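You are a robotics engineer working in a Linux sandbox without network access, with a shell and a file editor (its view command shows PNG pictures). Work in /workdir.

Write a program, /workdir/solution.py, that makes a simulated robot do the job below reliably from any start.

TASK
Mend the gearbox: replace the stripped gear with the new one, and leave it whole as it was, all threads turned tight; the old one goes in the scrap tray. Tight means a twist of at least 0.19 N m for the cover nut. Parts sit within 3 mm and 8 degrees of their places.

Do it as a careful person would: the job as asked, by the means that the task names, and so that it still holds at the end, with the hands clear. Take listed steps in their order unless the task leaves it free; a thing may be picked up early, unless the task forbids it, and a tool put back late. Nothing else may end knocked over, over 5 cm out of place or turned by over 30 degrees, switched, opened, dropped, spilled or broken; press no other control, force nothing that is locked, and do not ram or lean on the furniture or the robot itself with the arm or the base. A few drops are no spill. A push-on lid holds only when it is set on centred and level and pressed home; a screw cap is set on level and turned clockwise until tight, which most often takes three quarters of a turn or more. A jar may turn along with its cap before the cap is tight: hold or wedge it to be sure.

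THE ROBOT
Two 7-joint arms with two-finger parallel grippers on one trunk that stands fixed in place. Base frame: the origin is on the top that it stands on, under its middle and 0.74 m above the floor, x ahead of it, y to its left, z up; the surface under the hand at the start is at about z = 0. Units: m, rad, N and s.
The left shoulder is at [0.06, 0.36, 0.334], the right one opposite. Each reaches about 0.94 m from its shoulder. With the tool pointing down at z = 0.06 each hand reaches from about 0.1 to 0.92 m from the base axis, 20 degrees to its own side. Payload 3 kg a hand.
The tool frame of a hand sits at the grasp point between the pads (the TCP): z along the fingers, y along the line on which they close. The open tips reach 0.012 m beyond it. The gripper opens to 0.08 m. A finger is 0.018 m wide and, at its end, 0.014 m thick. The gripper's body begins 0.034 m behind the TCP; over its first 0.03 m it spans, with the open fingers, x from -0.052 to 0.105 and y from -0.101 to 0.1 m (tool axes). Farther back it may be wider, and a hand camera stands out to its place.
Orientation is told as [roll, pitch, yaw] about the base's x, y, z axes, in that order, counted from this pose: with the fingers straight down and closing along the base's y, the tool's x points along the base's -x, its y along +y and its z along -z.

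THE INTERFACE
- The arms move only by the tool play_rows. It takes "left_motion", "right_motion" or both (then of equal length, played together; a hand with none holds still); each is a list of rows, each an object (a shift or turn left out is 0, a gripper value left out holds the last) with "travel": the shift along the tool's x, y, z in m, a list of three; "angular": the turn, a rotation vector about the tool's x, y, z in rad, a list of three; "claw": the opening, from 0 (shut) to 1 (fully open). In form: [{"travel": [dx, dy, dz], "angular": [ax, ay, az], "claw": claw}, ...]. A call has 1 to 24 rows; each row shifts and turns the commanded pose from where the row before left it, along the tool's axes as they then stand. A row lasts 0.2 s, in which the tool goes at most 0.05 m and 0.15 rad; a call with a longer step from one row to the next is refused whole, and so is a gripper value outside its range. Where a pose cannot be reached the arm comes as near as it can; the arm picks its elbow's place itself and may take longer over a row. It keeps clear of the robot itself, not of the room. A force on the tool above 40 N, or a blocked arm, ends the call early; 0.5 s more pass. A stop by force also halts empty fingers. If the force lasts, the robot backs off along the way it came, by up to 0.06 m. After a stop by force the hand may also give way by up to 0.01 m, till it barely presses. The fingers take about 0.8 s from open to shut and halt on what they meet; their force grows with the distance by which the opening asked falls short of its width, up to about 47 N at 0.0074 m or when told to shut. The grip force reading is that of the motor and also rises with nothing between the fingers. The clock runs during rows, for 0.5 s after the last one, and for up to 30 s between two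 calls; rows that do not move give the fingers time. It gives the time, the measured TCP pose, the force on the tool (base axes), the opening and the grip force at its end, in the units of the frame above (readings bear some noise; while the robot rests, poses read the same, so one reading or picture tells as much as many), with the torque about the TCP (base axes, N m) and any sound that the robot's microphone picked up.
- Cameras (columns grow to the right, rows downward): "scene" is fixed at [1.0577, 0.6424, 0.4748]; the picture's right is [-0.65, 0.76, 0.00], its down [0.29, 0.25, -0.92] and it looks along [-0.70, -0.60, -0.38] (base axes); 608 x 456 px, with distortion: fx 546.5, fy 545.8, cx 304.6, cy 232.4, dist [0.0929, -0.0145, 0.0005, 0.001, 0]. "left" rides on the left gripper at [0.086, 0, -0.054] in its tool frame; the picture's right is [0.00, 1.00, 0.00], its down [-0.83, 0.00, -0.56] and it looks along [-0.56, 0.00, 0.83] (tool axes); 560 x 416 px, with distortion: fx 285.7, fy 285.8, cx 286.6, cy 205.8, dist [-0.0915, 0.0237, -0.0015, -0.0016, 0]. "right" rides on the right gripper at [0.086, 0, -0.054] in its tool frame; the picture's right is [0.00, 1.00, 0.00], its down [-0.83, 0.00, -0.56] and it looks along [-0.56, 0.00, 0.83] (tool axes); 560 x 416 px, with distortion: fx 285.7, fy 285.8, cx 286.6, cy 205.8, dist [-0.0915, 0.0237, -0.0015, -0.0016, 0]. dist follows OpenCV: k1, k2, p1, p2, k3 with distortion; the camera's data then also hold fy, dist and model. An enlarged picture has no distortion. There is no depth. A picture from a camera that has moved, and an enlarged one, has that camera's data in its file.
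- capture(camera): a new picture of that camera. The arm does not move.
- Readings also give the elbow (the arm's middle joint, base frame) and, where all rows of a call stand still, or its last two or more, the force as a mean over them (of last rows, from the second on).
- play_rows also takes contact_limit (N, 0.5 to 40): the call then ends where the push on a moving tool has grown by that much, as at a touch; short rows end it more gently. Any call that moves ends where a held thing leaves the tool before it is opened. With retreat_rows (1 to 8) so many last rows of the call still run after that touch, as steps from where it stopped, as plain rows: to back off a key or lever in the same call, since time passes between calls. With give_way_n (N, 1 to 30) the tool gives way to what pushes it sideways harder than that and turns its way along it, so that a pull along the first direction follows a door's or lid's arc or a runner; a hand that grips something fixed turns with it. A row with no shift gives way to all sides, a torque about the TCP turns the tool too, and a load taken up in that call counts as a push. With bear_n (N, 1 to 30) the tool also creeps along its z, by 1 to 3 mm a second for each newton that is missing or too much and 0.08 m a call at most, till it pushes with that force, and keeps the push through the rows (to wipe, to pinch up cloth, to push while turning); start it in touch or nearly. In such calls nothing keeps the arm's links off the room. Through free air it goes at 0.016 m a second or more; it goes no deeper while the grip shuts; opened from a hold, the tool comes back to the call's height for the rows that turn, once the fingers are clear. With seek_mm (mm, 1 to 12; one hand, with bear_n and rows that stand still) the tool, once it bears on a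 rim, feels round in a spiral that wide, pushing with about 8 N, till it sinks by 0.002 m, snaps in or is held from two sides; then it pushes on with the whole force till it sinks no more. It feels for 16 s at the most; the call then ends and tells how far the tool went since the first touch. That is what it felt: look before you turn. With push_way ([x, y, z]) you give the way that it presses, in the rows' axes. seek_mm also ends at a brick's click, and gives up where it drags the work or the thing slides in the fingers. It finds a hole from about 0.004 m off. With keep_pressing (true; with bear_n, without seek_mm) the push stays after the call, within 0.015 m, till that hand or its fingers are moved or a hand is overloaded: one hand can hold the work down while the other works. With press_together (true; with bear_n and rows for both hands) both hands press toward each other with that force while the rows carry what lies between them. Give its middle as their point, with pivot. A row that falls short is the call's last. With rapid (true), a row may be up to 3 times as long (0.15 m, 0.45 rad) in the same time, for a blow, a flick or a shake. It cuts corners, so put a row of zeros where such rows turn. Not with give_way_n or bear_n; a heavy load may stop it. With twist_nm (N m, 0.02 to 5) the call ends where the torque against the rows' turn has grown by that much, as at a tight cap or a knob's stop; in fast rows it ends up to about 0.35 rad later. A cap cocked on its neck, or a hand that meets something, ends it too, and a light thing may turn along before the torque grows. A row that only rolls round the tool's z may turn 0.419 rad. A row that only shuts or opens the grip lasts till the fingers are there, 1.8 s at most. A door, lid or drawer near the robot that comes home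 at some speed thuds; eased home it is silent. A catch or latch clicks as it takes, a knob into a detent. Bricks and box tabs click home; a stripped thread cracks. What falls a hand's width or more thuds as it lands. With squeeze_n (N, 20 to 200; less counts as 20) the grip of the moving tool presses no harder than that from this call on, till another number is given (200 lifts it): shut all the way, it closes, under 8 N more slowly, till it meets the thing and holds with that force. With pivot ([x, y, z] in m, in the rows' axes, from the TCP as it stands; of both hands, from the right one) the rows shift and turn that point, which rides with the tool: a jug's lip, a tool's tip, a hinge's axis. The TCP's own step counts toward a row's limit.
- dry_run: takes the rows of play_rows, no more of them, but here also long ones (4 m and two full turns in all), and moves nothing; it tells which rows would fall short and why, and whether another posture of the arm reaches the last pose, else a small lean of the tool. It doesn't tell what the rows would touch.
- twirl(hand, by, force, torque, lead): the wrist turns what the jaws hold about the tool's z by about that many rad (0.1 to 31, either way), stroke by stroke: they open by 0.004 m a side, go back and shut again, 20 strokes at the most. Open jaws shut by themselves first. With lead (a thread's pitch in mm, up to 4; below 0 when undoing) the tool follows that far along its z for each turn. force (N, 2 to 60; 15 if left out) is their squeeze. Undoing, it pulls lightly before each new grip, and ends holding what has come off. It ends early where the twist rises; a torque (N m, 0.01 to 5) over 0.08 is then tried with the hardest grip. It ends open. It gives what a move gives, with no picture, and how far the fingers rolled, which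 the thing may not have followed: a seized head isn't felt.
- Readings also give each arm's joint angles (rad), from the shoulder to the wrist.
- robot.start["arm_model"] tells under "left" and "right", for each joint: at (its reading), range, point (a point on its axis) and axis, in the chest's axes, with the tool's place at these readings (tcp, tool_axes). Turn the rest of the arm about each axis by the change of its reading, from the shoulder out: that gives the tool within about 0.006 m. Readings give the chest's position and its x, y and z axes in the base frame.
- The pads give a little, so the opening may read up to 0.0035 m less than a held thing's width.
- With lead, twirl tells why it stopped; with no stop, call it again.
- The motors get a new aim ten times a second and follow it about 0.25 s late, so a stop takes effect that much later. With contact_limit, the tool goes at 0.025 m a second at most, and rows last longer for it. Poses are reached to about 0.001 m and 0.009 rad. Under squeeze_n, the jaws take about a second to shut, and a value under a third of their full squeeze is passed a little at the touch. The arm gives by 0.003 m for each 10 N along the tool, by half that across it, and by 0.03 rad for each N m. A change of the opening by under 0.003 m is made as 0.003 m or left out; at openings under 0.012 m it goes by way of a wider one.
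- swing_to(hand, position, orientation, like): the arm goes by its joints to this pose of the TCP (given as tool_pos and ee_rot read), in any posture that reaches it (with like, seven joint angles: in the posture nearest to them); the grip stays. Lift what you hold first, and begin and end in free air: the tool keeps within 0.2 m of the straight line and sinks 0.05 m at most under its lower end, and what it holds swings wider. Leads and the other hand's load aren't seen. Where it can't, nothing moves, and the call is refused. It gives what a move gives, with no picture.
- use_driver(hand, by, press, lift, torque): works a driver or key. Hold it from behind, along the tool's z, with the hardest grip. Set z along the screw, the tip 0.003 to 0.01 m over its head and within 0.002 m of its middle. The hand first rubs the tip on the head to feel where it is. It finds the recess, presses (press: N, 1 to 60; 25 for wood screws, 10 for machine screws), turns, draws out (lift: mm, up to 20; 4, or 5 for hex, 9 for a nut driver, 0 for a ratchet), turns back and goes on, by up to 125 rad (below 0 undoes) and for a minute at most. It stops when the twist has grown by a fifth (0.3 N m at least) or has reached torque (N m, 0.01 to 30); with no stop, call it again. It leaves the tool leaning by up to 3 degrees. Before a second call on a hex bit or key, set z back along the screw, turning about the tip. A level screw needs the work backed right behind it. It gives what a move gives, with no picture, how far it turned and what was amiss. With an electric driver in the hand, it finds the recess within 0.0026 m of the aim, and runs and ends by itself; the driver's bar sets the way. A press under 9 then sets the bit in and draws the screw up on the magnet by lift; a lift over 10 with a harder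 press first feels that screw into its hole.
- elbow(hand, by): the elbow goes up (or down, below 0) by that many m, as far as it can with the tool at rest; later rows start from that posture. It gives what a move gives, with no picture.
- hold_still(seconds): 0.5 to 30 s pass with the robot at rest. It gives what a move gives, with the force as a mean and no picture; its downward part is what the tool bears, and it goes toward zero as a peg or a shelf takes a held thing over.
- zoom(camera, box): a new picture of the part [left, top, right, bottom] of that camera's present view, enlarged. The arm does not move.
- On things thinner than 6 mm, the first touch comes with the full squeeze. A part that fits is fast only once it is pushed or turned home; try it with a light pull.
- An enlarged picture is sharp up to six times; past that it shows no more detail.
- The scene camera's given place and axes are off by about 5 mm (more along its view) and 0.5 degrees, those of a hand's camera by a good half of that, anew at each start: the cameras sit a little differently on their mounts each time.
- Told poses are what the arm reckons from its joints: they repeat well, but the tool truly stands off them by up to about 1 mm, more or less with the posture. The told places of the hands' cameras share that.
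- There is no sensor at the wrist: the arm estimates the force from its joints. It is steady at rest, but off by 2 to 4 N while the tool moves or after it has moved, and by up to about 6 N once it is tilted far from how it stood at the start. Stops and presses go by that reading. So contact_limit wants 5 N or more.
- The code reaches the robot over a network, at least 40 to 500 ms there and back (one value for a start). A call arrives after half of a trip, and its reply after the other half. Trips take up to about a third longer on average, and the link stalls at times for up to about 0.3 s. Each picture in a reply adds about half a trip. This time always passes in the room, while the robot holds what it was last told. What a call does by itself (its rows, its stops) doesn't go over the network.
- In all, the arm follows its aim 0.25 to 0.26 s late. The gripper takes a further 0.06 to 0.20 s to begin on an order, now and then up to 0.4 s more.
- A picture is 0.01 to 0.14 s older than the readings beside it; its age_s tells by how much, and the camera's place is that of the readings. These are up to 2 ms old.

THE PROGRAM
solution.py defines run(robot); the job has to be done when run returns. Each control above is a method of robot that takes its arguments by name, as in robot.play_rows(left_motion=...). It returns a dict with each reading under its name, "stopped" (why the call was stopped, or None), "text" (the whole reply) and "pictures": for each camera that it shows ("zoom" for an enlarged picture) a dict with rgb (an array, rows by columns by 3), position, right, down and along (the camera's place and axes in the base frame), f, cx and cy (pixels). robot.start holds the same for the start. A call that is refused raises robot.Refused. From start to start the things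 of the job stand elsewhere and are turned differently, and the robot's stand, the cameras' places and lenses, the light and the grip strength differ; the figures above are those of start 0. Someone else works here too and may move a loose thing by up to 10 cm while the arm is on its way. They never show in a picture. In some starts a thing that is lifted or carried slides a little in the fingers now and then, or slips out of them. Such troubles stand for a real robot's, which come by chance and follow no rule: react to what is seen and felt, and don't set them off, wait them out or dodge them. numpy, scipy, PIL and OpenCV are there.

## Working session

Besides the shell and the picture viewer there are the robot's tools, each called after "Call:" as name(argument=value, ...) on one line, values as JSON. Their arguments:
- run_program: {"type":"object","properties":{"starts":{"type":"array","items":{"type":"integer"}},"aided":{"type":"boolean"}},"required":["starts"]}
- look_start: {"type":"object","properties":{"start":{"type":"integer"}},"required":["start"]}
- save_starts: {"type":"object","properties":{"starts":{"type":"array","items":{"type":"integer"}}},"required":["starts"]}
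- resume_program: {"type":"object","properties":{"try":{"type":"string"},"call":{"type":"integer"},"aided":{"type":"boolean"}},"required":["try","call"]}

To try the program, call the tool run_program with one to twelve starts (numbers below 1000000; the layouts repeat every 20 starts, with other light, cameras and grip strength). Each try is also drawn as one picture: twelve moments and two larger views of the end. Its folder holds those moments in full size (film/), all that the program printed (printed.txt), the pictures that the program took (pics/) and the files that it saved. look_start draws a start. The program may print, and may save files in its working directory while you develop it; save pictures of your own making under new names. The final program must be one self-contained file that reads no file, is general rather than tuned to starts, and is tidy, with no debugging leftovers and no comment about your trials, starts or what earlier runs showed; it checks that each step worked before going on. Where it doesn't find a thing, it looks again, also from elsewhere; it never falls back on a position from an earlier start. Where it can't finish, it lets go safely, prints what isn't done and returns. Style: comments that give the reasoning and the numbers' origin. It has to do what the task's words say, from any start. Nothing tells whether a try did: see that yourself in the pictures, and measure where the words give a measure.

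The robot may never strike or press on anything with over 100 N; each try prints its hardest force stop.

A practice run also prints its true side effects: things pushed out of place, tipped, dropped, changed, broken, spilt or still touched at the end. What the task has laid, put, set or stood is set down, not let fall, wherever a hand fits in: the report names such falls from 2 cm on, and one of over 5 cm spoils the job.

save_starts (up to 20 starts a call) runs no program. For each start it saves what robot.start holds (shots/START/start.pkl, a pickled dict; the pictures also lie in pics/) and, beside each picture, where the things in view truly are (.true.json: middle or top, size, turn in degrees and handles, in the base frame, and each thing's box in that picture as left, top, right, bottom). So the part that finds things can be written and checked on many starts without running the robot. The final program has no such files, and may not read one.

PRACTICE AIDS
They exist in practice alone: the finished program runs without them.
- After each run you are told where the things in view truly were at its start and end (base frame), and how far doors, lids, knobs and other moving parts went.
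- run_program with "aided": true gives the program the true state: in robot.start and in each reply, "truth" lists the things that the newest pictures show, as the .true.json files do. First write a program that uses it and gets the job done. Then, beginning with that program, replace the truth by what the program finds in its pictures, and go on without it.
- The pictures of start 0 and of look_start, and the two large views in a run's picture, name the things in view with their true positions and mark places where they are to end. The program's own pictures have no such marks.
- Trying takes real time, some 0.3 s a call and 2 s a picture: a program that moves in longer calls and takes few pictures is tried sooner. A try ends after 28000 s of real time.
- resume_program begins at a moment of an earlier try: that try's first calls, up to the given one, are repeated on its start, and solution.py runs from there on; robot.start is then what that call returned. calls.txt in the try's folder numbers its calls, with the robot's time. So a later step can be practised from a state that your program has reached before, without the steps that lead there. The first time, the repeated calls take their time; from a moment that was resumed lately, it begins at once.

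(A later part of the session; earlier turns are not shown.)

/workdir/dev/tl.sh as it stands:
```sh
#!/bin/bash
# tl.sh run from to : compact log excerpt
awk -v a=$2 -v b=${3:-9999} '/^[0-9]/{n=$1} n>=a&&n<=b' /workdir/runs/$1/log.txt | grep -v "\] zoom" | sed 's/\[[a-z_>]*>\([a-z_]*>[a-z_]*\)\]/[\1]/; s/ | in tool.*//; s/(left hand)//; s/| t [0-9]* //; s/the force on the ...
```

Call:
run_program(starts=[122,124,125,130,133,134,135,136,138,139], aided=true)

```text
start 122: the program ran to its end; ended at 939 s after 460 calls; force stops 0; side effects: none; picture: runs/023_start122/film.png
truly, at the start (base frame, m): new gear middle [0.798, 0.091, 0.028], turned 84.0 degrees; output gear middle [0.563, 0.113, 0.083], turned -180.0 degrees; gearbox cover middle [0.59, 0.113, 0.106], turned 180.0 degrees; cover nut middle [0.664, 0.113, 0.114], turned -180.0 degrees; cover nut middle [0.516, 0.113, 0.114], turned -180.0 degrees; stripped gear middle [0.599, 0.111, 0.078], turned -180.0 degrees; scrap tray top [0.16, 0.125, 0.015], turned -180.0 degrees; gearbox leaflet middle [0.518, -0.264, 0.133], turned -175.0 degrees; gearbox frame middle [0.59, 0.113, 0.062], turned 180.0 degrees; gearbox kit board middle [0.45, 0.03, 0.011], turned -180.0 degrees
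truly, at the end (base frame, m): new gear middle [0.599, 0.115, 0.078], turned 29.0 degrees; output gear middle [0.562, 0.115, 0.083], turned 168.0 degrees; gearbox cover middle [0.59, 0.115, 0.105], turned 179.0 degrees; cover nut middle [0.663, 0.113, 0.114], turned 52.0 degrees; cover nut middle [0.515, 0.115, 0.114], turned 62.0 degrees; stripped gear middle [0.168, 0.116, 0.032], turned -105.0 degrees; scrap tray top [0.16, 0.125, 0.015], turned 180.0 degrees; gearbox frame middle [0.589, 0.114, 0.062], turned 179.0 degrees; gearbox kit board middle [0.45, 0.03, 0.011], turned 180.0 degrees; gearbox leaflet middle [0.518, -0.264, 0.133], turned -175.0 degrees; duster middle [0.939, 0.106, 0.017], its own corners [[0.972, 0.078, 0.001], [0.849, 0.043, 0.004], [0.849, 0.072, 0.001], [0.983, 0.211, 0.002]], 33% lying open
  [injected slip of the cover at [ 0.458 -0.021  0.058]]
  [injected slip of the cover at [0.586 0.033 0.165]]
  [injected slip of the cover at [0.533 0.    0.165]]
calls 457 cpu 127

start 124: the program ran to its end; ended at 971 s after 468 calls; force stops 0; side effects: none; picture: runs/023_start124/film.png
truly, at the start (base frame, m): new gear middle [0.784, 0.188, 0.028], turned 163.0 degrees; output gear middle [0.563, 0.113, 0.083], turned -180.0 degrees; gearbox cover middle [0.59, 0.113, 0.106], turned 180.0 degrees; cover nut middle [0.664, 0.113, 0.114], turned -180.0 degrees; cover nut middle [0.516, 0.113, 0.114], turned -180.0 degrees; stripped gear middle [0.599, 0.111, 0.078], turned -180.0 degrees; gearbox leaflet middle [0.489, -0.274, 0.133], turned 172.0 degrees; gearbox frame middle [0.59, 0.113, 0.062], turned 180.0 degrees; gearbox kit board middle [0.45, 0.03, 0.011], turned -180.0 degrees
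truly, at the end (base frame, m): new gear middle [0.6, 0.113, 0.078], turned 121.0 degrees; output gear middle [0.563, 0.113, 0.083], turned 147.0 degrees; gearbox cover middle [0.59, 0.113, 0.105], turned 180.0 degrees; cover nut middle [0.664, 0.113, 0.114], turned -173.0 degrees; cover nut middle [0.516, 0.113, 0.114], turned 54.0 degrees; stripped gear middle [0.16, 0.117, 0.032], turned 107.0 degrees; gearbox frame middle [0.59, 0.113, 0.062], turned 180.0 degrees; gearbox kit board middle [0.45, 0.03, 0.011], turned -180.0 degrees; gearbox leaflet middle [0.489, -0.274, 0.133], turned 172.0 degrees; duster middle [0.939, 0.106, 0.017], its own corners [[0.972, 0.078, 0.001], [0.849, 0.043, 0.004], [0.849, 0.072, 0.001], [0.983, 0.211, 0.002]], 33% lying open
  [injected slip of the cover at [0.586 0.033 0.164]]
  [injected slip of the cover at [0.424 0.038 0.164]]
  [injected slip of the cover at [0.443 0.034 0.059]]
calls 465 cpu 154

start 125: the program ran to its end; ended at 1259 s after 606 calls; force stops 0; side effects: none; picture: runs/023_start125/film.png
truly, at the start (base frame, m): new gear middle [0.715, 0.209, 0.023], turned -100.0 degrees; output gear middle [0.563, 0.113, 0.083], turned 180.0 degrees; gearbox cover middle [0.59, 0.113, 0.106], turned 180.0 degrees; cover nut middle [0.664, 0.113, 0.114], turned -180.0 degrees; cover nut middle [0.516, 0.113, 0.114], turned -180.0 degrees; stripped gear middle [0.599, 0.111, 0.078], turned 180.0 degrees; scrap tray top [0.16, 0.125, 0.015], turned 180.0 degrees; gearbox leaflet middle [0.466, -0.296, 0.133], turned -175.0 degrees; gearbox frame middle [0.59, 0.113, 0.062], turned 180.0 degrees; gearbox kit board middle [0.45, 0.03, 0.011], turned 180.0 degrees
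truly, at the end (base frame, m): new gear middle [0.6, 0.113, 0.078], turned -60.0 degrees; output gear middle [0.563, 0.114, 0.083], turned 175.0 degrees; gearbox cover middle [0.59, 0.113, 0.105], turned 180.0 degrees; cover nut middle [0.664, 0.113, 0.114], turned 53.0 degrees; cover nut middle [0.516, 0.114, 0.114], turned -121.0 degrees; stripped gear middle [0.161, 0.117, 0.032], turned 106.0 degrees; scrap tray top [0.16, 0.125, 0.015], turned -180.0 degrees; gearbox frame middle [0.59, 0.114, 0.062], turned 180.0 degrees; gearbox kit board middle [0.45, 0.03, 0.011], turned -180.0 degrees; gearbox leaflet middle [0.466, -0.296, 0.133], turned -175.0 degrees; duster middle [0.939, 0.106, 0.017], its own corners [[0.972, 0.078, 0.001], [0.849, 0.043, 0.004], [0.849, 0.072, 0.001], [0.983, 0.211, 0.002]], 33% lying open
  [injected slip of the first nut at [ 0.59  -0.008  0.075]]
  [injected slip of the second nut at [ 0.506 -0.008  0.035]]
  [injected slip of the cover at [0.41  0.04  0.076]]
calls 603 cpu 193

start 130: the program ran to its end; ended at 1037 s after 458 calls; force stops 0; side effects: none; picture: runs/023_start130/film.png
truly, at the start (base frame, m): new gear middle [0.771, 0.106, 0.028], turned -76.0 degrees; output gear middle [0.563, 0.113, 0.083], turned 180.0 degrees; gearbox cover middle [0.59, 0.113, 0.106], turned -180.0 degrees; cover nut middle [0.664, 0.113, 0.114], turned -180.0 degrees; cover nut middle [0.516, 0.113, 0.114], turned -180.0 degrees; stripped gear middle [0.6, 0.111, 0.078], turned 180.0 degrees; scrap tray top [0.16, 0.125, 0.015], turned -180.0 degrees; gearbox leaflet middle [0.498, -0.264, 0.133], turned 175.0 degrees; gearbox frame middle [0.59, 0.113, 0.062], turned -180.0 degrees; gearbox kit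 board middle [0.45, 0.03, 0.011], turned -180.0 degrees
truly, at the end (base frame, m): new gear middle [0.599, 0.113, 0.078], turned -60.0 degrees; output gear middle [0.563, 0.114, 0.083], turned 106.0 degrees; gearbox cover middle [0.59, 0.114, 0.105], turned 179.0 degrees; cover nut middle [0.664, 0.113, 0.114], turned -5.0 degrees; cover nut middle [0.516, 0.114, 0.114], turned 75.0 degrees; stripped gear middle [0.161, 0.116, 0.032], turned 150.0 degrees; scrap tray top [0.16, 0.125, 0.015], turned -180.0 degrees; gearbox frame middle [0.59, 0.113, 0.062], turned 180.0 degrees; gearbox kit board middle [0.45, 0.03, 0.011], turned -180.0 degrees; gearbox leaflet middle [0.498, -0.264, 0.133], turned 175.0 degrees; duster middle [0.939, 0.106, 0.017], its own corners [[0.972, 0.078, 0.001], [0.849, 0.043, 0.004], [0.849, 0.072, 0.001], [0.983, 0.211, 0.002]], 33% lying open
  [injected slip of the first nut at [ 0.59  -0.008  0.036]]
  [injected slip of the second nut at [ 0.638 -0.008  0.076]]
  [injected slip of the cover at [0.571 0.107 0.165]]
calls 455 cpu 197

start 133: the program ran to its end; ended at 1482 s after 588 calls; force stops 0; side effects: none; picture: runs/023_start133/film.png
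truly, at the start (base frame, m): new gear middle [0.829, 0.098, 0.028], turned -30.0 degrees; output gear middle [0.613, 0.113, 0.083], turned -180.0 degrees; gearbox cover middle [0.64, 0.113, 0.106], turned 180.0 degrees; cover nut middle [0.714, 0.113, 0.114], turned -180.0 degrees; cover nut middle [0.566, 0.113, 0.114], turned -180.0 degrees; stripped gear middle [0.649, 0.111, 0.078], turned -180.0 degrees; scrap tray top [0.21, 0.125, 0.015], turned -180.0 degrees; gearbox leaflet middle [0.59, -0.251, 0.133], turned -179.0 degrees; gearbox frame middle [0.64, 0.113, 0.062], turned 180.0 degrees; gearbox kit board middle [0.5, 0.03, 0.011], turned -180.0 degrees
truly, at the end (base frame, m): new gear middle [0.648, 0.112, 0.078], turned 16.0 degrees; output gear middle [0.612, 0.111, 0.083], turned 93.0 degrees; gearbox cover middle [0.639, 0.112, 0.105], turned -179.0 degrees; cover nut middle [0.713, 0.113, 0.114], turned 64.0 degrees; cover nut middle [0.565, 0.111, 0.114], turned 151.0 degrees; stripped gear middle [0.214, 0.115, 0.032], turned 116.0 degrees; scrap tray top [0.21, 0.125, 0.015], turned 180.0 degrees; gearbox frame middle [0.639, 0.112, 0.062], turned -179.0 degrees; gearbox kit board middle [0.5, 0.03, 0.011], turned 180.0 degrees; duster middle [0.989, 0.106, 0.017], its own corners [[1.022, 0.078, 0.001], [0.899, 0.043, 0.004], [0.899, 0.072, 0.001], [1.033, 0.211, 0.002]], 33% lying open; gearbox leaflet middle [0.59, -0.251, 0.133], turned -179.0 degrees
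  [injected slip of the first nut at [ 0.638 -0.008  0.056]]
  [injected slip of the first nut at [ 0.638 -0.009  0.039]]
  [injected slip of the first nut at [0.648 0.006 0.059]]
calls 585 cpu 300

start 134: the program ran to its end; ended at 1045 s after 498 calls; force stops 1, the hardest at 40 N; side effects: none; picture: runs/023_start134/film.png
truly, at the start (base frame, m): new gear middle [0.442, 0.168, 0.028], turned 31.0 degrees; output gear middle [0.563, 0.113, 0.083], turned -180.0 degrees; gearbox cover middle [0.59, 0.113, 0.106], turned 180.0 degrees; cover nut middle [0.664, 0.113, 0.114], turned -180.0 degrees; cover nut middle [0.516, 0.113, 0.114], turned -180.0 degrees; stripped gear middle [0.599, 0.111, 0.078], turned -180.0 degrees; scrap tray top [0.16, 0.125, 0.015], turned -180.0 degrees; gearbox leaflet middle [0.492, -0.284, 0.133], turned -172.0 degrees; gearbox kit board middle [0.45, 0.03, 0.011], turned -180.0 degrees; gearbox frame middle [0.59, 0.113, 0.062], turned 180.0 degrees
truly, at the end (base frame, m): new gear middle [0.6, 0.113, 0.078], turned 60.0 degrees; output gear middle [0.563, 0.113, 0.083], turned -92.0 degrees; gearbox cover middle [0.59, 0.114, 0.105], turned -180.0 degrees; cover nut middle [0.664, 0.113, 0.114], turned 50.0 degrees; cover nut middle [0.516, 0.113, 0.114], turned 59.0 degrees; stripped gear middle [0.163, 0.116, 0.032], turned 120.0 degrees; scrap tray top [0.16, 0.125, 0.015], turned 180.0 degrees; gearbox frame middle [0.59, 0.113, 0.062], turned -180.0 degrees; gearbox kit board middle [0.45, 0.03, 0.011], turned 180.0 degrees; gearbox leaflet middle [0.492, -0.284, 0.133], turned -172.0 degrees; duster middle [0.939, 0.106, 0.017], its own corners [[0.972, 0.078, 0.001], [0.849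, 0.043, 0.004], [0.849, 0.072, 0.001], [0.983, 0.211, 0.002]], 33% lying open
  [injected slip of the second nut at [0.665 0.107 0.165]]
  [injected slip of the cover at [ 0.459 -0.02   0.052]]
  [injected slip of the cover at [ 0.458 -0.02   0.036]]
calls 495 cpu 124

start 135: the program ran to its end; ended at 1002 s after 484 calls; force stops 0; side effects: none; picture: runs/023_start135/film.png
truly, at the start (base frame, m): new gear middle [0.797, 0.181, 0.028], turned -103.0 degrees; output gear middle [0.563, 0.113, 0.083], turned -180.0 degrees; gearbox cover middle [0.59, 0.113, 0.106], turned 180.0 degrees; cover nut middle [0.664, 0.113, 0.114], turned -180.0 degrees; cover nut middle [0.516, 0.113, 0.114], turned -180.0 degrees; stripped gear middle [0.599, 0.111, 0.078], turned -180.0 degrees; gearbox leaflet middle [0.533, -0.262, 0.133], turned 174.0 degrees; gearbox frame middle [0.59, 0.113, 0.062], turned 180.0 degrees; gearbox kit board middle [0.45, 0.03, 0.011], turned -180.0 degrees
truly, at the end (base frame, m): new gear middle [0.6, 0.113, 0.078], turned -165.0 degrees; output gear middle [0.563, 0.113, 0.083], turned 106.0 degrees; gearbox cover middle [0.591, 0.113, 0.105], turned -180.0 degrees; cover nut middle [0.664, 0.113, 0.114], turned -62.0 degrees; cover nut middle [0.516, 0.113, 0.114], turned 60.0 degrees; stripped gear middle [0.167, 0.122, 0.032], turned -60.0 degrees; gearbox frame middle [0.59, 0.113, 0.062], turned -180.0 degrees; gearbox kit board middle [0.45, 0.03, 0.011], turned 180.0 degrees; gearbox leaflet middle [0.533, -0.262, 0.133], turned 174.0 degrees; duster middle [0.939, 0.106, 0.017], its own corners [[0.972, 0.078, 0.001], [0.849, 0.043, 0.004], [0.849, 0.072, 0.001], [0.983, 0.211, 0.002]],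 33% lying open
  [injected slip of the first nut at [ 0.59  -0.008  0.074]]
  [injected slip of the first nut at [ 0.59  -0.008  0.046]]
  [injected slip of the second nut at [ 0.542 -0.008  0.075]]
calls 481 cpu 122

start 136: the program ran to its end; ended at 1249 s after 530 calls; force stops 0; side effects: none; picture: runs/023_start136/film.png
truly, at the start (base frame, m): new gear middle [0.792, 0.205, 0.024], turned -114.0 degrees; output gear middle [0.563, 0.113, 0.083], turned 180.0 degrees; gearbox cover middle [0.59, 0.113, 0.106], turned 180.0 degrees; cover nut middle [0.664, 0.113, 0.114], turned -180.0 degrees; cover nut middle [0.516, 0.113, 0.114], turned -180.0 degrees; stripped gear middle [0.599, 0.111, 0.078], turned 180.0 degrees; scrap tray top [0.16, 0.125, 0.015], turned 180.0 degrees; gearbox leaflet middle [0.452, -0.25, 0.133], turned 178.0 degrees; gearbox frame middle [0.59, 0.113, 0.062], turned 180.0 degrees; gearbox kit board middle [0.45, 0.03, 0.011], turned 180.0 degrees
truly, at the end (base frame, m): new gear middle [0.599, 0.114, 0.078], turned -75.0 degrees; output gear middle [0.563, 0.114, 0.083], turned -179.0 degrees; gearbox cover middle [0.59, 0.113, 0.105], turned 180.0 degrees; cover nut middle [0.664, 0.113, 0.114], turned -70.0 degrees; cover nut middle [0.516, 0.113, 0.114], turned 60.0 degrees; stripped gear middle [0.159, 0.12, 0.032], turned 75.0 degrees; scrap tray top [0.16, 0.125, 0.015], turned 180.0 degrees; gearbox frame middle [0.59, 0.113, 0.062], turned 180.0 degrees; gearbox kit board middle [0.45, 0.03, 0.011], turned 180.0 degrees; gearbox leaflet middle [0.452, -0.25, 0.133], turned 178.0 degrees; duster middle [0.939, 0.106, 0.017], its own corners [[0.972, 0.078, 0.001], [0.849, 0.043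, 0.004], [0.849, 0.072, 0.001], [0.983, 0.211, 0.002]], 33% lying open
  [injected slip of the first nut at [ 0.59  -0.008  0.075]]
  [injected slip of the first nut at [ 0.59  -0.008  0.034]]
  [injected slip of the second nut at [0.644 0.022 0.165]]
calls 527 cpu 176

start 138: the program ran to its end; ended at 1021 s after 491 calls; force stops 0; side effects: none; picture: runs/023_start138/film.png
truly, at the start (base frame, m): new gear middle [0.763, 0.1, 0.028], turned 117.0 degrees; output gear middle [0.563, 0.113, 0.083], turned -180.0 degrees; gearbox cover middle [0.59, 0.113, 0.106], turned -180.0 degrees; cover nut middle [0.664, 0.113, 0.114], turned -180.0 degrees; cover nut middle [0.516, 0.113, 0.114], turned -180.0 degrees; stripped gear middle [0.599, 0.111, 0.078], turned -180.0 degrees; scrap tray top [0.16, 0.125, 0.015], turned -180.0 degrees; gearbox leaflet middle [0.381, -0.248, 0.133], turned 178.0 degrees; gearbox frame middle [0.59, 0.113, 0.062], turned -180.0 degrees; gearbox kit board middle [0.45, 0.03, 0.011], turned -180.0 degrees
truly, at the end (base frame, m): new gear middle [0.6, 0.114, 0.078], turned 120.0 degrees; output gear middle [0.563, 0.114, 0.083], turned 107.0 degrees; gearbox cover middle [0.591, 0.114, 0.105], turned 180.0 degrees; cover nut middle [0.664, 0.114, 0.114], turned 69.0 degrees; cover nut middle [0.516, 0.114, 0.114], turned 131.0 degrees; stripped gear middle [0.158, 0.119, 0.032], turned 76.0 degrees; scrap tray top [0.16, 0.125, 0.015], turned -180.0 degrees; gearbox frame middle [0.59, 0.114, 0.062], turned -180.0 degrees; gearbox kit board middle [0.45, 0.03, 0.011], turned -180.0 degrees; gearbox leaflet middle [0.381, -0.248, 0.133], turned 178.0 degrees; duster middle [0.939, 0.107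, 0.017], its own corners [[0.971, 0.078, 0.001], [0.849, 0.043, 0.004], [0.849, 0.072, 0.001], [0.983, 0.212, 0.002]], 33% lying open
  [injected slip of the first nut at [ 0.59  -0.008  0.164]]
  [injected slip of the first nut at [ 0.59  -0.008  0.06 ]]
  [injected slip of the second nut at [ 0.614 -0.008  0.074]]
calls 488 cpu 152

start 139: the program ran to its end; ended at 1437 s after 623 calls; force stops 0; side effects: none; picture: runs/023_start139/film.png
truly, at the start (base frame, m): new gear middle [0.746, 0.087, 0.028], turned 64.0 degrees; output gear middle [0.563, 0.113, 0.083], turned -180.0 degrees; gearbox cover middle [0.59, 0.113, 0.106], turned 180.0 degrees; cover nut middle [0.664, 0.113, 0.114], turned -180.0 degrees; cover nut middle [0.516, 0.113, 0.114], turned -180.0 degrees; stripped gear middle [0.599, 0.111, 0.078], turned -180.0 degrees; scrap tray top [0.16, 0.125, 0.015], turned -180.0 degrees; gearbox leaflet middle [0.51, -0.27, 0.133], turned 179.0 degrees; gearbox kit board middle [0.45, 0.03, 0.011], turned -180.0 degrees; gearbox frame middle [0.59, 0.113, 0.062], turned 180.0 degrees
truly, at the end (base frame, m): new gear middle [0.599, 0.113, 0.078], turned 60.0 degrees; output gear middle [0.563, 0.113, 0.083], turned 60.0 degrees; gearbox cover middle [0.589, 0.113, 0.105], turned 180.0 degrees; cover nut middle [0.664, 0.113, 0.114], turned -3.0 degrees; cover nut middle [0.516, 0.113, 0.114], turned -108.0 degrees; stripped gear middle [0.161, 0.12, 0.032], turned 74.0 degrees; scrap tray top [0.16, 0.125, 0.015], turned 180.0 degrees; gearbox frame middle [0.59, 0.113, 0.062], turned 180.0 degrees; gearbox kit board middle [0.45, 0.03, 0.011], turned 180.0 degrees; gearbox leaflet middle [0.51, -0.27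, 0.133], turned 179.0 degrees; duster middle [0.939, 0.106, 0.017], its own corners [[0.972, 0.078, 0.001], [0.849, 0.043, 0.004], [0.849, 0.072, 0.001], [0.983, 0.211, 0.002]], 33% lying open
  [injected slip of the first nut at [ 0.59  -0.008  0.058]]
  [injected slip of the first nut at [0.619 0.005 0.165]]
  [injected slip of the first nut at [ 0.608 -0.007  0.164]]
calls 620 cpu 411
```

```bash
cd /workdir; n=$(grep -m1 "stops so far" runs/023_start134/log.txt | cut -d' ' -f1); W=230 dev/tl.sh 023_start134 $((n-8)) $((n+5)); grep -c swing_to runs/023*/log.txt | tr '\n' ' '; echo; for r in 023_start125 023_start133 023_start139; do echo $r; grep -E "^[0-9]+ " runs/$r/log.txt | grep -E "grip\] rows 1 squee|let_go\] rows 1 |\[bring\]|bear_|confirm\] zoom" | awk '{split($2,a,">"); s=a[length(a)]; if ($0~/bear_/) s="SEEK"; w=""; for(i=1;i<=NF;i++) if($i=="w") w=$(i+1); printf "%s:%s%s ", $1, s, (s~/grip/?w:"")}' | sed 's/\]//g; s/\[//g; s/0\.0/ ./g'; echo; done
```

```text
      refine<see_held cover 0.63 at [460.77 -22.56  56.43] head -59.7 lean 0.4
199 [park>set_down] rows 12 conta=6 p 458.2 -20.3 35.8 r 0.019 0.016 -1.042 F 0 2 -0 Tz 0.21 w 0.0219 q7 0.188 
200 [park>set_down] rows 3 p 458.2 -20.3 35.8 r 0.019 0.016 -1.042 F 0 2 -0 Tz 0.17 w 0.0219 q7 0.188 
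201 [park>set_down] rows 5 p 457.8 -20.0 76.0 r 0.010 0.014 -1.044 F -0 1 -2 Tz 0.02 w 0.0219 q7 0.122 
202 [bring>park] rows 11 p 338.9 88.9 165.1 r 0.005 -0.005 -1.569 F -1 2 -1 Tz 0.03 w 0.0219 q7 -1.04 
203 [bring>park] rows 5 p 337.6 88.0 75.2 r 0.010 0.005 -1.569 F -0 0 -2 Tz 0.4 w 0.0219 q7 -0.379 
204 [set_down>see_held] capture {'camera': 'left'}
      refine<see_held cover 0.54 at [337.53  83.37  50.53] head -90.2 lean 1.6
      refine<see_held cover 0.54 at [337.53  83.37  50.53] head -90.2 lean 1.6
      refine<see_held cover 0.54 at [337.52  83.37  50.53] head -90.2 lean 1.6
205 [park>set_down] rows 10 conta=6 p 338.2 88.7 41.8 r 0.010 0.005 -1.569 F 0 2 -1 Tz 0.19 w 0.0219 q7 -0.188 
206 [park>set_down] rows 12 conta=6 p 338.2 88.8 35.9 r 0.012 0.012 -1.566 F -0 1 -1 Tz 0.08 w 0.0219 q7 -0.154 stops so far: 1, the hardest at 40 N stopped in row 6 : the force on the tool passed its limit at 40 N (the readings a
207 [park>set_down] rows 3 p 338.1 88.8 36.0 r 0.012 0.012 -1.566 F -1 1 -1 Tz 0.07 w 0.0219 q7 -0.154 stops so far: 1, the hardest at 40 N
208 [set_down>let_go] rows 1 p 338.2 88.8 36.0 r 0.012 0.012 -1.566 F -1 1 1 Tz 0.06 w 0.0378 q7 -0.154 stops so far: 1, the hardest at 40 N
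209 [set_down>let_go] rows 5 p 337.2 88.3 81.2 r 0.012 0.012 -1.566 F 0 0 -1 Tz -0.19 w 0.0378 q7 -0.414 stops so far: 1, the hardest at 40 N
      refine<see cover 0.59 at [338.27  84.53  10.99] head -89.6 lean 0.6
      find<see cover 0.59 at [338.27  84.55  11.01] head -89.6 lean 0.6
      grasp output gear lean 0 at [563. 113.  82.]: [563. 113.  93.] tilt 0 cam 0.00 q7 0.46 w 20.5
211 [take>approach] rows 18 p 563.0 113.6 164.7 r 0.002 0.004 0.000 F -2 1 -1 Tz 0.17 w 0.0378 q7 0.682 stops so far: 1, the hardest at 40 N
runs/023_start122/log.txt:1 runs/023_start124/log.txt:1 runs/023_start125/log.txt:2 runs/023_start130/log.txt:0 runs/023_start133/log.txt:0 runs/023_start134/log.txt:2 runs/023_start135/log.txt:1 runs/023_start136/log.txt:1 runs/023_start138/log.txt:0 runs/023_start139/log.txt:4 
023_start125
25:confirm 44:grip .248 86:bring 95:confirm 101:grip .249 108:let_go 121:grip .241 169:let_go 177:grip .217 182:bring 190:confirm 197:grip .217 200:bring 208:confirm 215:grip .219 219:bring 227:confirm 234:grip .217 241:let_go 249:grip .199 257:let_go 268:grip .132 277:let_go 292:grip .138 302:let_go 314:grip .203 324:let_go 335:grip .217 345:let_go 356:grip .244 360:bring 367:confirm 373:grip .248 380:let_go 387:grip .256 395:let_go 405:grip .267 414:let_go 422:grip .24 430:let_go 437:grip .244 445:let_go 453:grip .252 461:let_go 472:grip .243 547:grip .244 
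023_start133
47:confirm 63:grip .244 103:bring 112:confirm 118:grip .244 124:bring 139:confirm 145:grip .293 148:bring 168:confirm 185:confirm 191:grip .142 198:grip .235 206:let_go 219:grip .241 260:let_go 268:grip .22 276:let_go 284:grip .2 292:let_go 300:grip .133 309:let_go 323:grip .215 336:confirm 342:grip .215 350:let_go 358:grip .136 368:let_go 380:grip .203 390:let_go 401:grip .22 411:let_go 422:grip .244 430:let_go 439:grip .244 505:grip .244 509:bring 517:confirm 523:grip .244 
023_start139
27:confirm 46:grip .244 86:bring 95:confirm 113:confirm 158:confirm 165:grip .268 169:bring 178:confirm 222:confirm 229:grip .258 233:bring 242:confirm 248:grip .241 257:let_go 273:confirm 286:grip .244 331:let_go 339:grip .219 347:let_go 355:grip .199 359:bring 366:confirm 372:grip .203 379:let_go 387:grip .137 398:let_go 413:grip .139 423:let_go 435:grip .204 445:let_go 456:grip .217 467:let_go 478:grip .246 487:let_go 495:grip .244 560:grip .249 
```

```bash
cd /workdir; wc -l src/*.py; cat dev/build.sh; ls runs | tail -15
```

```text
  101 src/10_geom.py
  112 src/20_shapes.py
  134 src/30_parts.py
  233 src/40_vision.py
  126 src/45_find.py
  316 src/50_arm.py
  669 src/60_job.py
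 1691 total
#!/bin/bash
# build.sh [dev [past_log call]]
cd /workdir; cat src/*.py > solution.py
if [ "$1" = dev ]; then cat dev/hook.py >> solution.py; fi
if [ -n "$2" ]; then echo "_PAST = ('$2', $3)" >> solution.py; fi
python3 -m py_compile solution.py && rm -rf __pycache__ && wc -l solution.py
022_start108
022_start109
022_start111
022_start112
022_start117
023_start122
023_start124
023_start125
023_start130
023_start133
023_start134
023_start135
023_start136
023_start138
023_start139
```

```bash
cd /workdir; cat src/10_geom.py src/20_shapes.py src/30_parts.py
```

```text
import contextlib
import copy
import itertools
import math

import cv2
import numpy as np
from scipy.optimize import least_squares
from scipy.spatial import KDTree
from scipy.spatial.transform import Rotation

MM = 0.001
UP = np.array([0.0, 0.0, 1.0])
TOOL_DOWN = np.diag([-1.0, 1.0, -1.0])      # the tool's axes at roll = pitch = yaw = 0


# --------------------------------------------------------------------------------------
# Poses: 4 x 4 matrices, in metres
# --------------------------------------------------------------------------------------

def pose(p=(0, 0, 0), R=None):
    T = np.eye(4)
    T[:3, 3] = p
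    if R is not None:
        T[:3, :3] = R
    return T


def spin(vector):
    return Rotation.from_rotvec(vector).as_matrix()


def about_z(angle):
    return spin([0, 0, angle])


def turn_vector(R):
    return Rotation.from_matrix(R).as_rotvec()


def inverse(T):
    return pose(-T[:3, :3].T @ T[:3, 3], T[:3, :3].T)


def carry(T, points):
    return np.asarray(points, float) @ T[:3, :3].T + T[:3, 3]


def shifted(T, by):
    return pose(T[:3, 3] + by, T[:3, :3])


def backed(T, by):
    return T @ pose([0, 0, -by])


def alike(a, b, distance, angle):
    off = inverse(a) @ b
    return np.linalg.norm(off[:3, 3]) < distance and np.linalg.norm(turn_vector(off[:3, :3])) < angle


def at_level(outline, z):
    return np.c_[outline, np.full(len(outline), z)]


def unit(v):
    return v / np.maximum(np.linalg.norm(v, axis=-1, keepdims=True), 1e-12)


def wrap(angle, period=2 * math.pi):
    return (angle + period / 2) % period - period / 2


def heading(T):
    return math.atan2(T[1, 0], T[0, 0])


def stood(T, z):
    """T, set upright at the height z."""
    return pose([*T[:2, 3], z], about_z(heading(T)))


def lean(T):
    """Angle between a part's axis and the vertical."""
    return math.acos(min(1.0, max(-1.0, T[2, 2])))


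def shortest_turn(a, b):
    """The least rotation that takes the direction a to b."""
    axis = np.cross(a, b)
    if np.linalg.norm(axis) < 1e-9 and a @ b < 0:
        return spin(math.pi * unit(np.cross(a, [0.6, 0.8, 0.0])))
    return spin(unit(axis) * math.atan2(np.linalg.norm(axis), a @ b))


def crossing(lines):
    """The point nearest to these lines, each given by two points."""
    across = [np.eye(3) - np.outer(unit(b - a), unit(b - a)) for a, b in lines]
    return np.linalg.lstsq(sum(across), sum(M @ a for M, (a, _) in zip(across, lines)), rcond=None)[0]


# --------------------------------------------------------------------------------------
# Shapes: every part is a stack of upright prisms. Sizes are in mm.
# --------------------------------------------------------------------------------------

def circle(r, x=0.0, y=0.0):
    a = np.linspace(0, 2 * math.pi, 48, endpoint=False)
    return np.c_[x + r * np.cos(a), y + r * np.sin(a)]


def slab(length, width, corner, x=0.0, y=0.0):
    """Outline of a rectangle with rounded corners."""
    points = []
    for k, (sx, sy) in enumerate([(1, 1), (-1, 1), (-1, -1), (1, -1)]):
        a = (k + np.linspace(0, 1, 9)) * math.pi / 2
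        points.append(np.c_[x + sx * (length / 2 - corner) + corner * np.cos(a),
                            y + sy * (width / 2 - corner) + corner * np.sin(a)])
    return np.vstack(points)


def cog(teeth, profile):
    """Outline of a toothed wheel, one tooth along x. profile: (radius, half width), root to tip."""
    flank = [(r, math.asin(half / r)) for r, half in profile]
    tooth = [(r, -a) for r, a in flank] + flank[::-1]
    return np.array([(r * math.cos(a + 2 * math.pi * k / teeth), r * math.sin(a + 2 * math.pi * k / teeth))
                     for k in range(teeth) for r, a in tooth])


def along_outline(outline, spacing):
    """Evenly spaced points on a closed outline, and its direction at each."""
    sides = np.roll(outline, -1, axis=0) - outline
    lengths = np.linalg.norm(sides, axis=1)
    ends = np.cumsum(lengths)
    count = max(8, round(ends[-1] / spacing))
    s = (np.arange(count) + 0.5) * ends[-1] / count
    k = np.searchsorted(ends, s)
    way = unit(sides[k])
    return outline[k] + way * (s - ends[k] + lengths[k])[:, None], way


class Prism:
    """An outline drawn up from z0 to z1. rims: which of its rims ('t'op, 'b'ottom) and
    'u'pright flanks show as clean edges; holes: (outline, z) of openings in its faces,
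    which one can see into if it is hollow."""
    CELL = 0.25 * MM

    def __init__(self, outline, z0, z1, spacing=2.0, rims="tbu", holes=(), hollow=False):
        self.outline, self.z0, self.z1 = outline * MM, z0 * MM, z1 * MM
        self.rims, self.holes = rims, holes
        self.low, self.high = self.outline.min(0) - MM, self.outline.max(0) + MM
        self.filled = np.zeros(np.ceil((self.high - self.low) / self.CELL).astype(int)[::-1] + 1, np.uint8)
        walls = [outline] + [hole for hole, _ in holes if hollow]
        cv2.fillPoly(self.filled, [np.round((wall * MM - self.low) / self.CELL).astype(np.int32) for wall in walls], 1)
        # An edge point is tested for being hidden from a spot 0.5 mm outside the solid.
        edges = [np.zeros((0, 9))]
        loops = [(outline, z1, 1, 1)] * ("t" in rims) + [(outline, z0, -1, 1)] * ("b" in rims)
        loops += [(hole, z, 1 if z > z0 else -1, 0) for hole, z in holes]
        for loop, z, face, outer in loops:
            p, way = along_outline(loop, spacing if outer else min(spacing, 1.0))
            p, way = at_level(p, z), at_level(way, 0)
            clear = np.cross(way, UP) * 0.5 * outer + UP * (0.3 if outer and face < 0 else 0.3 * face)
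            clear[:, 2] += (z1 if face > 0 else z0) - z
            edges.append(np.c_[p * MM, way, (p + clear) * MM])
        self.edges = np.vstack(edges)
        self.heights = np.linspace(z0, z1, max(2, round((z1 - z0) / spacing)) + 2)[1:-1] * MM

    def surface(self):
        """Points all over the prism, too close together for a fingertip to pass between them."""
        ring = along_outline(cv2.convexHull(self.outline.astype(np.float32))[:, 0], 3 * MM)[0]
        face = np.argwhere(self.filled[::16, ::16])[:, ::-1] * 16 * self.CELL + self.low
        levels = np.linspace(self.z0, self.z1, math.ceil((self.z1 - self.z0) / (4 * MM)) + 1)
        return np.vstack([at_level(ring, z) for z in levels] + [at_level(face, self.z0), at_level(face, self.z1)])

    def edges_from(self, eye):
        """Rows of point, direction and test spot; the flanks' contours depend on the eye."""
        if "u" not in self.rims:
            return self.edges
        sides = np.roll(self.outline, -1, axis=0) - self.outline
        outward = unit(np.c_[sides[:, 1], -sides[:, 0]])
        facing = ((eye[:2] - self.outline) * outward).sum(1) > 0
        before = np.roll(outward, 1, axis=0)
        convex = before[:, 0] * outward[:, 1] - before[:, 1] * outward[:, 0] > 0
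        k = np.nonzero((facing != np.roll(facing, 1)) & convex)[0]
        p = np.c_[np.repeat(self.outline[k], len(self.heights), 0), np.tile(self.heights, len(k))]
        out = np.c_[np.repeat(unit(outward + before)[k], len(self.heights), 0), np.zeros(len(p))]
        return np.vstack([self.edges, np.c_[p, np.tile(UP, (len(p), 1)), p + out * 0.5 * MM]])

    def hides(self, spots, eye):
        """Which of the sight lines from the spots to the eye pass through the prism."""
        ray = eye - spots
        ray[np.abs(ray) < 1e-9] = 1e-9
        a, b = (np.r_[self.low, self.z0] - spots) / ray, (np.r_[self.high, self.z1] - spots) / ray
        enter, leave = np.maximum(np.minimum(a, b).max(1), 0), np.minimum(np.maximum(a, b).min(1), 1)
        hidden = np.zeros(len(spots), bool)
        k = np.nonzero(enter < leave)[0]
        t = enter[k, None] + (leave - enter)[k, None] * np.linspace(0.02, 0.98, 14)
        cells = np.round((spots[k, None, :2] + t[..., None] * ray[k, None, :2] - self.low) / self.CELL).astype(int)
        hidden[k] = self.filled[cells[..., 1], cells[..., 0]].any(1)
        return hidden


class Body:
    """A shape (a list of prisms) at a pose."""

    def __init__(self, shape, T):
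        self.shape, self.T = shape, T

    def hides(self, spots, eye):
        back = inverse(self.T)
        spots, eye = carry(back, spots), carry(back, eye)
        return np.any([prism.hides(spots, eye) for prism in self.shape], axis=0)


# --------------------------------------------------------------------------------------
# The kit. Sizes come from close-up pictures of it. The frame's x points to the motor's end.
# --------------------------------------------------------------------------------------

TABLE, BOARD = 0.0, 11 * MM                 # heights of the mat and of the kit's board on it
STUDS = (-74.1, 74.1)                       # places along the frame
OUTPUT_SHAFT, MIDDLE_SHAFT, MOTOR_SHAFT = -27.0, 9.35, 44.0
PINION_TEETH = 10
PINION = cog(PINION_TEETH, [(7.74, 1.45), (9.4, 1.29), (10.4, 1.06), (11.67, 0.45)])
MIDDLE_WHEEL = cog(24, [(21.66, 1.45), (23.4, 1.37), (24.5, 1.08), (25.72, 0.41)])
OUTPUT_WHEEL = cog(26, [(23.61, 1.38), (25.4, 1.29), (26.5, 1.03), (27.67, 0.40)])
KNOB = cog(12, [(11.45, 2.9), (12.05, 2.1), (12.45, 1.0)])

FRAME = [Prism(slab(200, 100, 10), 0, 10, 3), Prism(slab(168.3, 64.5, 1), 44.9, 46.4, 3),
         Prism(circle(6, MIDDLE_SHAFT), 46.4, 49.3, 1.5, "tu"), Prism(circle(6, OUTPUT_SHAFT), 46.4, 58.5, 1.5, "tu"),
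         Prism(circle(2.95, MIDDLE_SHAFT), 49.3, 88, 1.5, "u"), Prism(circle(2.95, OUTPUT_SHAFT), 58.5, 88, 1.5, "u"),
         Prism(circle(11, MOTOR_SHAFT), 49, 57.5, rims="")]
for stud in STUDS:
    FRAME += [Prism(slab(15.5, 43.6, 2, stud), 10, 44.9, 3, "u"), Prism(slab(20, 43.9, 2, stud), 46.4, 82.7, 3, "tu"),
              Prism(slab(16, 39.9, 0.1, stud), 82.7, 84.7, 3, "t"), Prism(circle(3, stud), 84.7, 98, 1.5, "u")]
COVER = [Prism(slab(168, 43.8, 5), 0, 5, 2, "tb", [(circle(4.45, x), z) for x in STUDS for z in (0, 5)]
               + [(circle(4.3, x), 0) for x in (OUTPUT_SHAFT, MIDDLE_SHAFT)]),
         Prism(slab(59.5, 22.2, 8, -8.6), 5, 18.3, 3, "tu", [(circle(3.15, x), 18) for x in (OUTPUT_SHAFT, MIDDLE_SHAFT)])]
NUT = [Prism(circle(7.35), 0, 10.8, 1, "bu", [(circle(4), 0)]), Prism(KNOB, 10.8, 23.8, 1, "tbu", [(circle(4.3), 23.8)])]
MIDDLE_GEAR = [Prism(MIDDLE_WHEEL, 0, 7.6, 1, "tbu", [(circle(4), 0)]), Prism(circle(11), 7.6, 18, rims=""),
               Prism(circle(7.15), 18, 33.4, 1, "tu", [(circle(3.3), 33.4)])]
OUTPUT_GEAR = [Prism(OUTPUT_WHEEL, 0, 7.7, 1, "tbu", [(circle(4), 0)]), Prism(circle(10.5), 7.7, 23.9, 1, "tu", [(circle(3.35), 23.9)])]
TRAY = [Prism(slab(120, 100, 1), 0, 26.3, 3, "tbu", [(slab(112, 92, 0.3), 26.3)], hollow=True)]
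MOTOR_PINION = [Prism(PINION, 49, 57.5, 0.8, "t")]
MIDDLE_PINION = [Prism(PINION, 7.6, 18, 0.8, "t")]

DECK = BOARD + 45 * MM                      # the floor under the gears; there is open space below it
OVER_STUDS = BOARD + 107 * MM               # 9 mm over the studs' tips

# Seats: where the foot of each part sits in the frame.
NUT_SEATS = [pose([x * MM, 0, 91 * MM]) for x in STUDS]
COVER_SEAT = pose([0, 0, 85 * MM])
OUTPUT_SEAT = pose([OUTPUT_SHAFT * MM, 0, 59.5 * MM])
MIDDLE_SEAT = pose([MIDDLE_SHAFT * MM, 0, 50 * MM])


def plain(prism, x=0.0, z=0.0):
    """The prism with its teeth or lobes evened out, as it looks from afar; moved by x and z."""
    outline, radii = prism.outline / MM, np.linalg.norm(prism.outline, axis=1) / MM
    if radii.min() > 0.8 * radii.max() and len(radii) > 60:
        outline = circle(radii.mean())
    return Prism(outline + [x, 0], prism.z0 / MM + z, prism.z1 / MM + z, 3, prism.rims,
                 [(hole + [x, 0], height + z) for hole, height in prism.holes])


# Colours, as the shares of red, green and blue.
GREY, RED, BLUE = (0.333, 0.333, 0.333), (0.6, 0.235, 0.165), (0.17, 0.32, 0.51)
BROWN, YELLOW, BRASS = (0.47, 0.325, 0.205), (0.47, 0.39, 0.14), (0.47, 0.37, 0.16)


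def turned(span, pitch=0, roll=0):
    """Orientations 5 degrees apart about the vertical."""
    return [Rotation.from_euler("xyz", [roll, pitch, a], degrees=True).as_matrix() for a in range(0, span, 5)]


# The orientations of a round part, about 20 degrees apart.
ANY_WAY = [about_z(side) @ spin([0, tilt, 0]) for tilt in np.radians(range(0, 181, 18))
           for side in np.linspace(0, 2 * math.pi, 1 + round(16 * abs(math.sin(tilt)) ** 0.6), endpoint=False)]


class Part(Body):
    """A thing of the job. rests: the ways in which it may lie; teeth: how often it repeats round its axis;
    grip: where the TCP takes it; width: how wide it is there; coloured: the least share of its picture
    that has its colour; enough: the least match that counts as seeing it."""

    def __init__(self, name, shape, colour, rests, teeth=0, grip=(0, 0, 0), width=0.0, coloured=0.25, enough=0.5):
        super().__init__(shape, None)
        self.name, self.colour, self.rests, self.teeth = name, np.array(colour), rests, teeth
        self.grip, self.width, self.coloured, self.enough = np.array(grip) * MM, width * MM, coloured, enough
        self.corners = np.vstack([at_level(along_outline(p.outline, 4 * MM)[0], z) for p in shape for z in (p.z0, p.z1)])
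        self.rough = [plain(prism) for prism in shape] if teeth else shape
        self.surface = np.vstack([prism.surface() for prism in shape])
        self.middle = np.array([0, 0, self.corners[:, 2].max() / 2])
        self.radius = np.linalg.norm(self.corners - self.middle, axis=1).max()

    def centre(self):
        return carry(self.T, self.middle)

    def lowest(self, T=None):
        return carry(self.T if T is None else T, self.corners)[:, 2].min()


# The TCP's height on each part leaves 2 mm or more between the fingertips and what is below them.
def nut(name):
    return Part(name, NUT, GREY, ANY_WAY, 12, (0, 0, 19), 24.6)


def middle_gear(name, colour, teeth_left=1.0):
    return Part(name, MIDDLE_GEAR, colour, ANY_WAY, 24, (0, 0, 32.5), 14.0, enough=0.5 * teeth_left)


def output_gear():
    return Part("output gear", OUTPUT_GEAR, BLUE, ANY_WAY, 26, (0, 0, 22.5), 20.5)


def cover():
    # It is held by its boss, over its centre of mass, so that it hangs level.
    askew = [(0, 0), (12, 0), (-12, 0), (30, 0), (-30, 0), (0, 20), (0, -20), (0, 180)]
    rests = [R for pitch, roll in askew for R in turned(360, pitch, roll)]
    return Part("cover", COVER, GREY, rests, 0, (-4, 0, 20), 21.9, enough=0.45)


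# Many of the frame's edges are red on red, so less of it is borne out than of the small parts.
def frame():
    return Part("frame", FRAME, RED, [], enough=0.4)


def gearbox(fitted):
    """The frame and the (part, seat) pairs in it, as one thing."""
    shape = FRAME + [plain(prism, seat[0, 3] / MM, seat[2, 3] / MM) for part, seat in fitted for prism in part.shape]
    # From above, the cover and the base plate leave only strips of the red frame in sight.
    return Part("gearbox", shape, RED, turned(360), coloured=0.03, enough=0.4)


def tray():
    return Part("scrap tray", TRAY, YELLOW, turned(180))


def hand_shape(opening):
    """The fingers and the gripper's body, as prisms along the tool's x (see HAND_AXES)."""
    w = opening / MM / 2
    finger = np.array([(-2.5, 13), (15, 13), (17, -8), (42, -36), (42, -45), (8, -45), (8, -22), (-2.5, -11)])
    return [Prism((finger + [w, 0]) * [side, 1], -11, 11, rims="") for side in (1, -1)] \
        + [Prism(slab(202, 37, 1, 0, -51.5), -52, 31, rims="")]


HAND_AXES = pose(R=[[0, 0, 1], [1, 0, 0], [0, 1, 0]])
```

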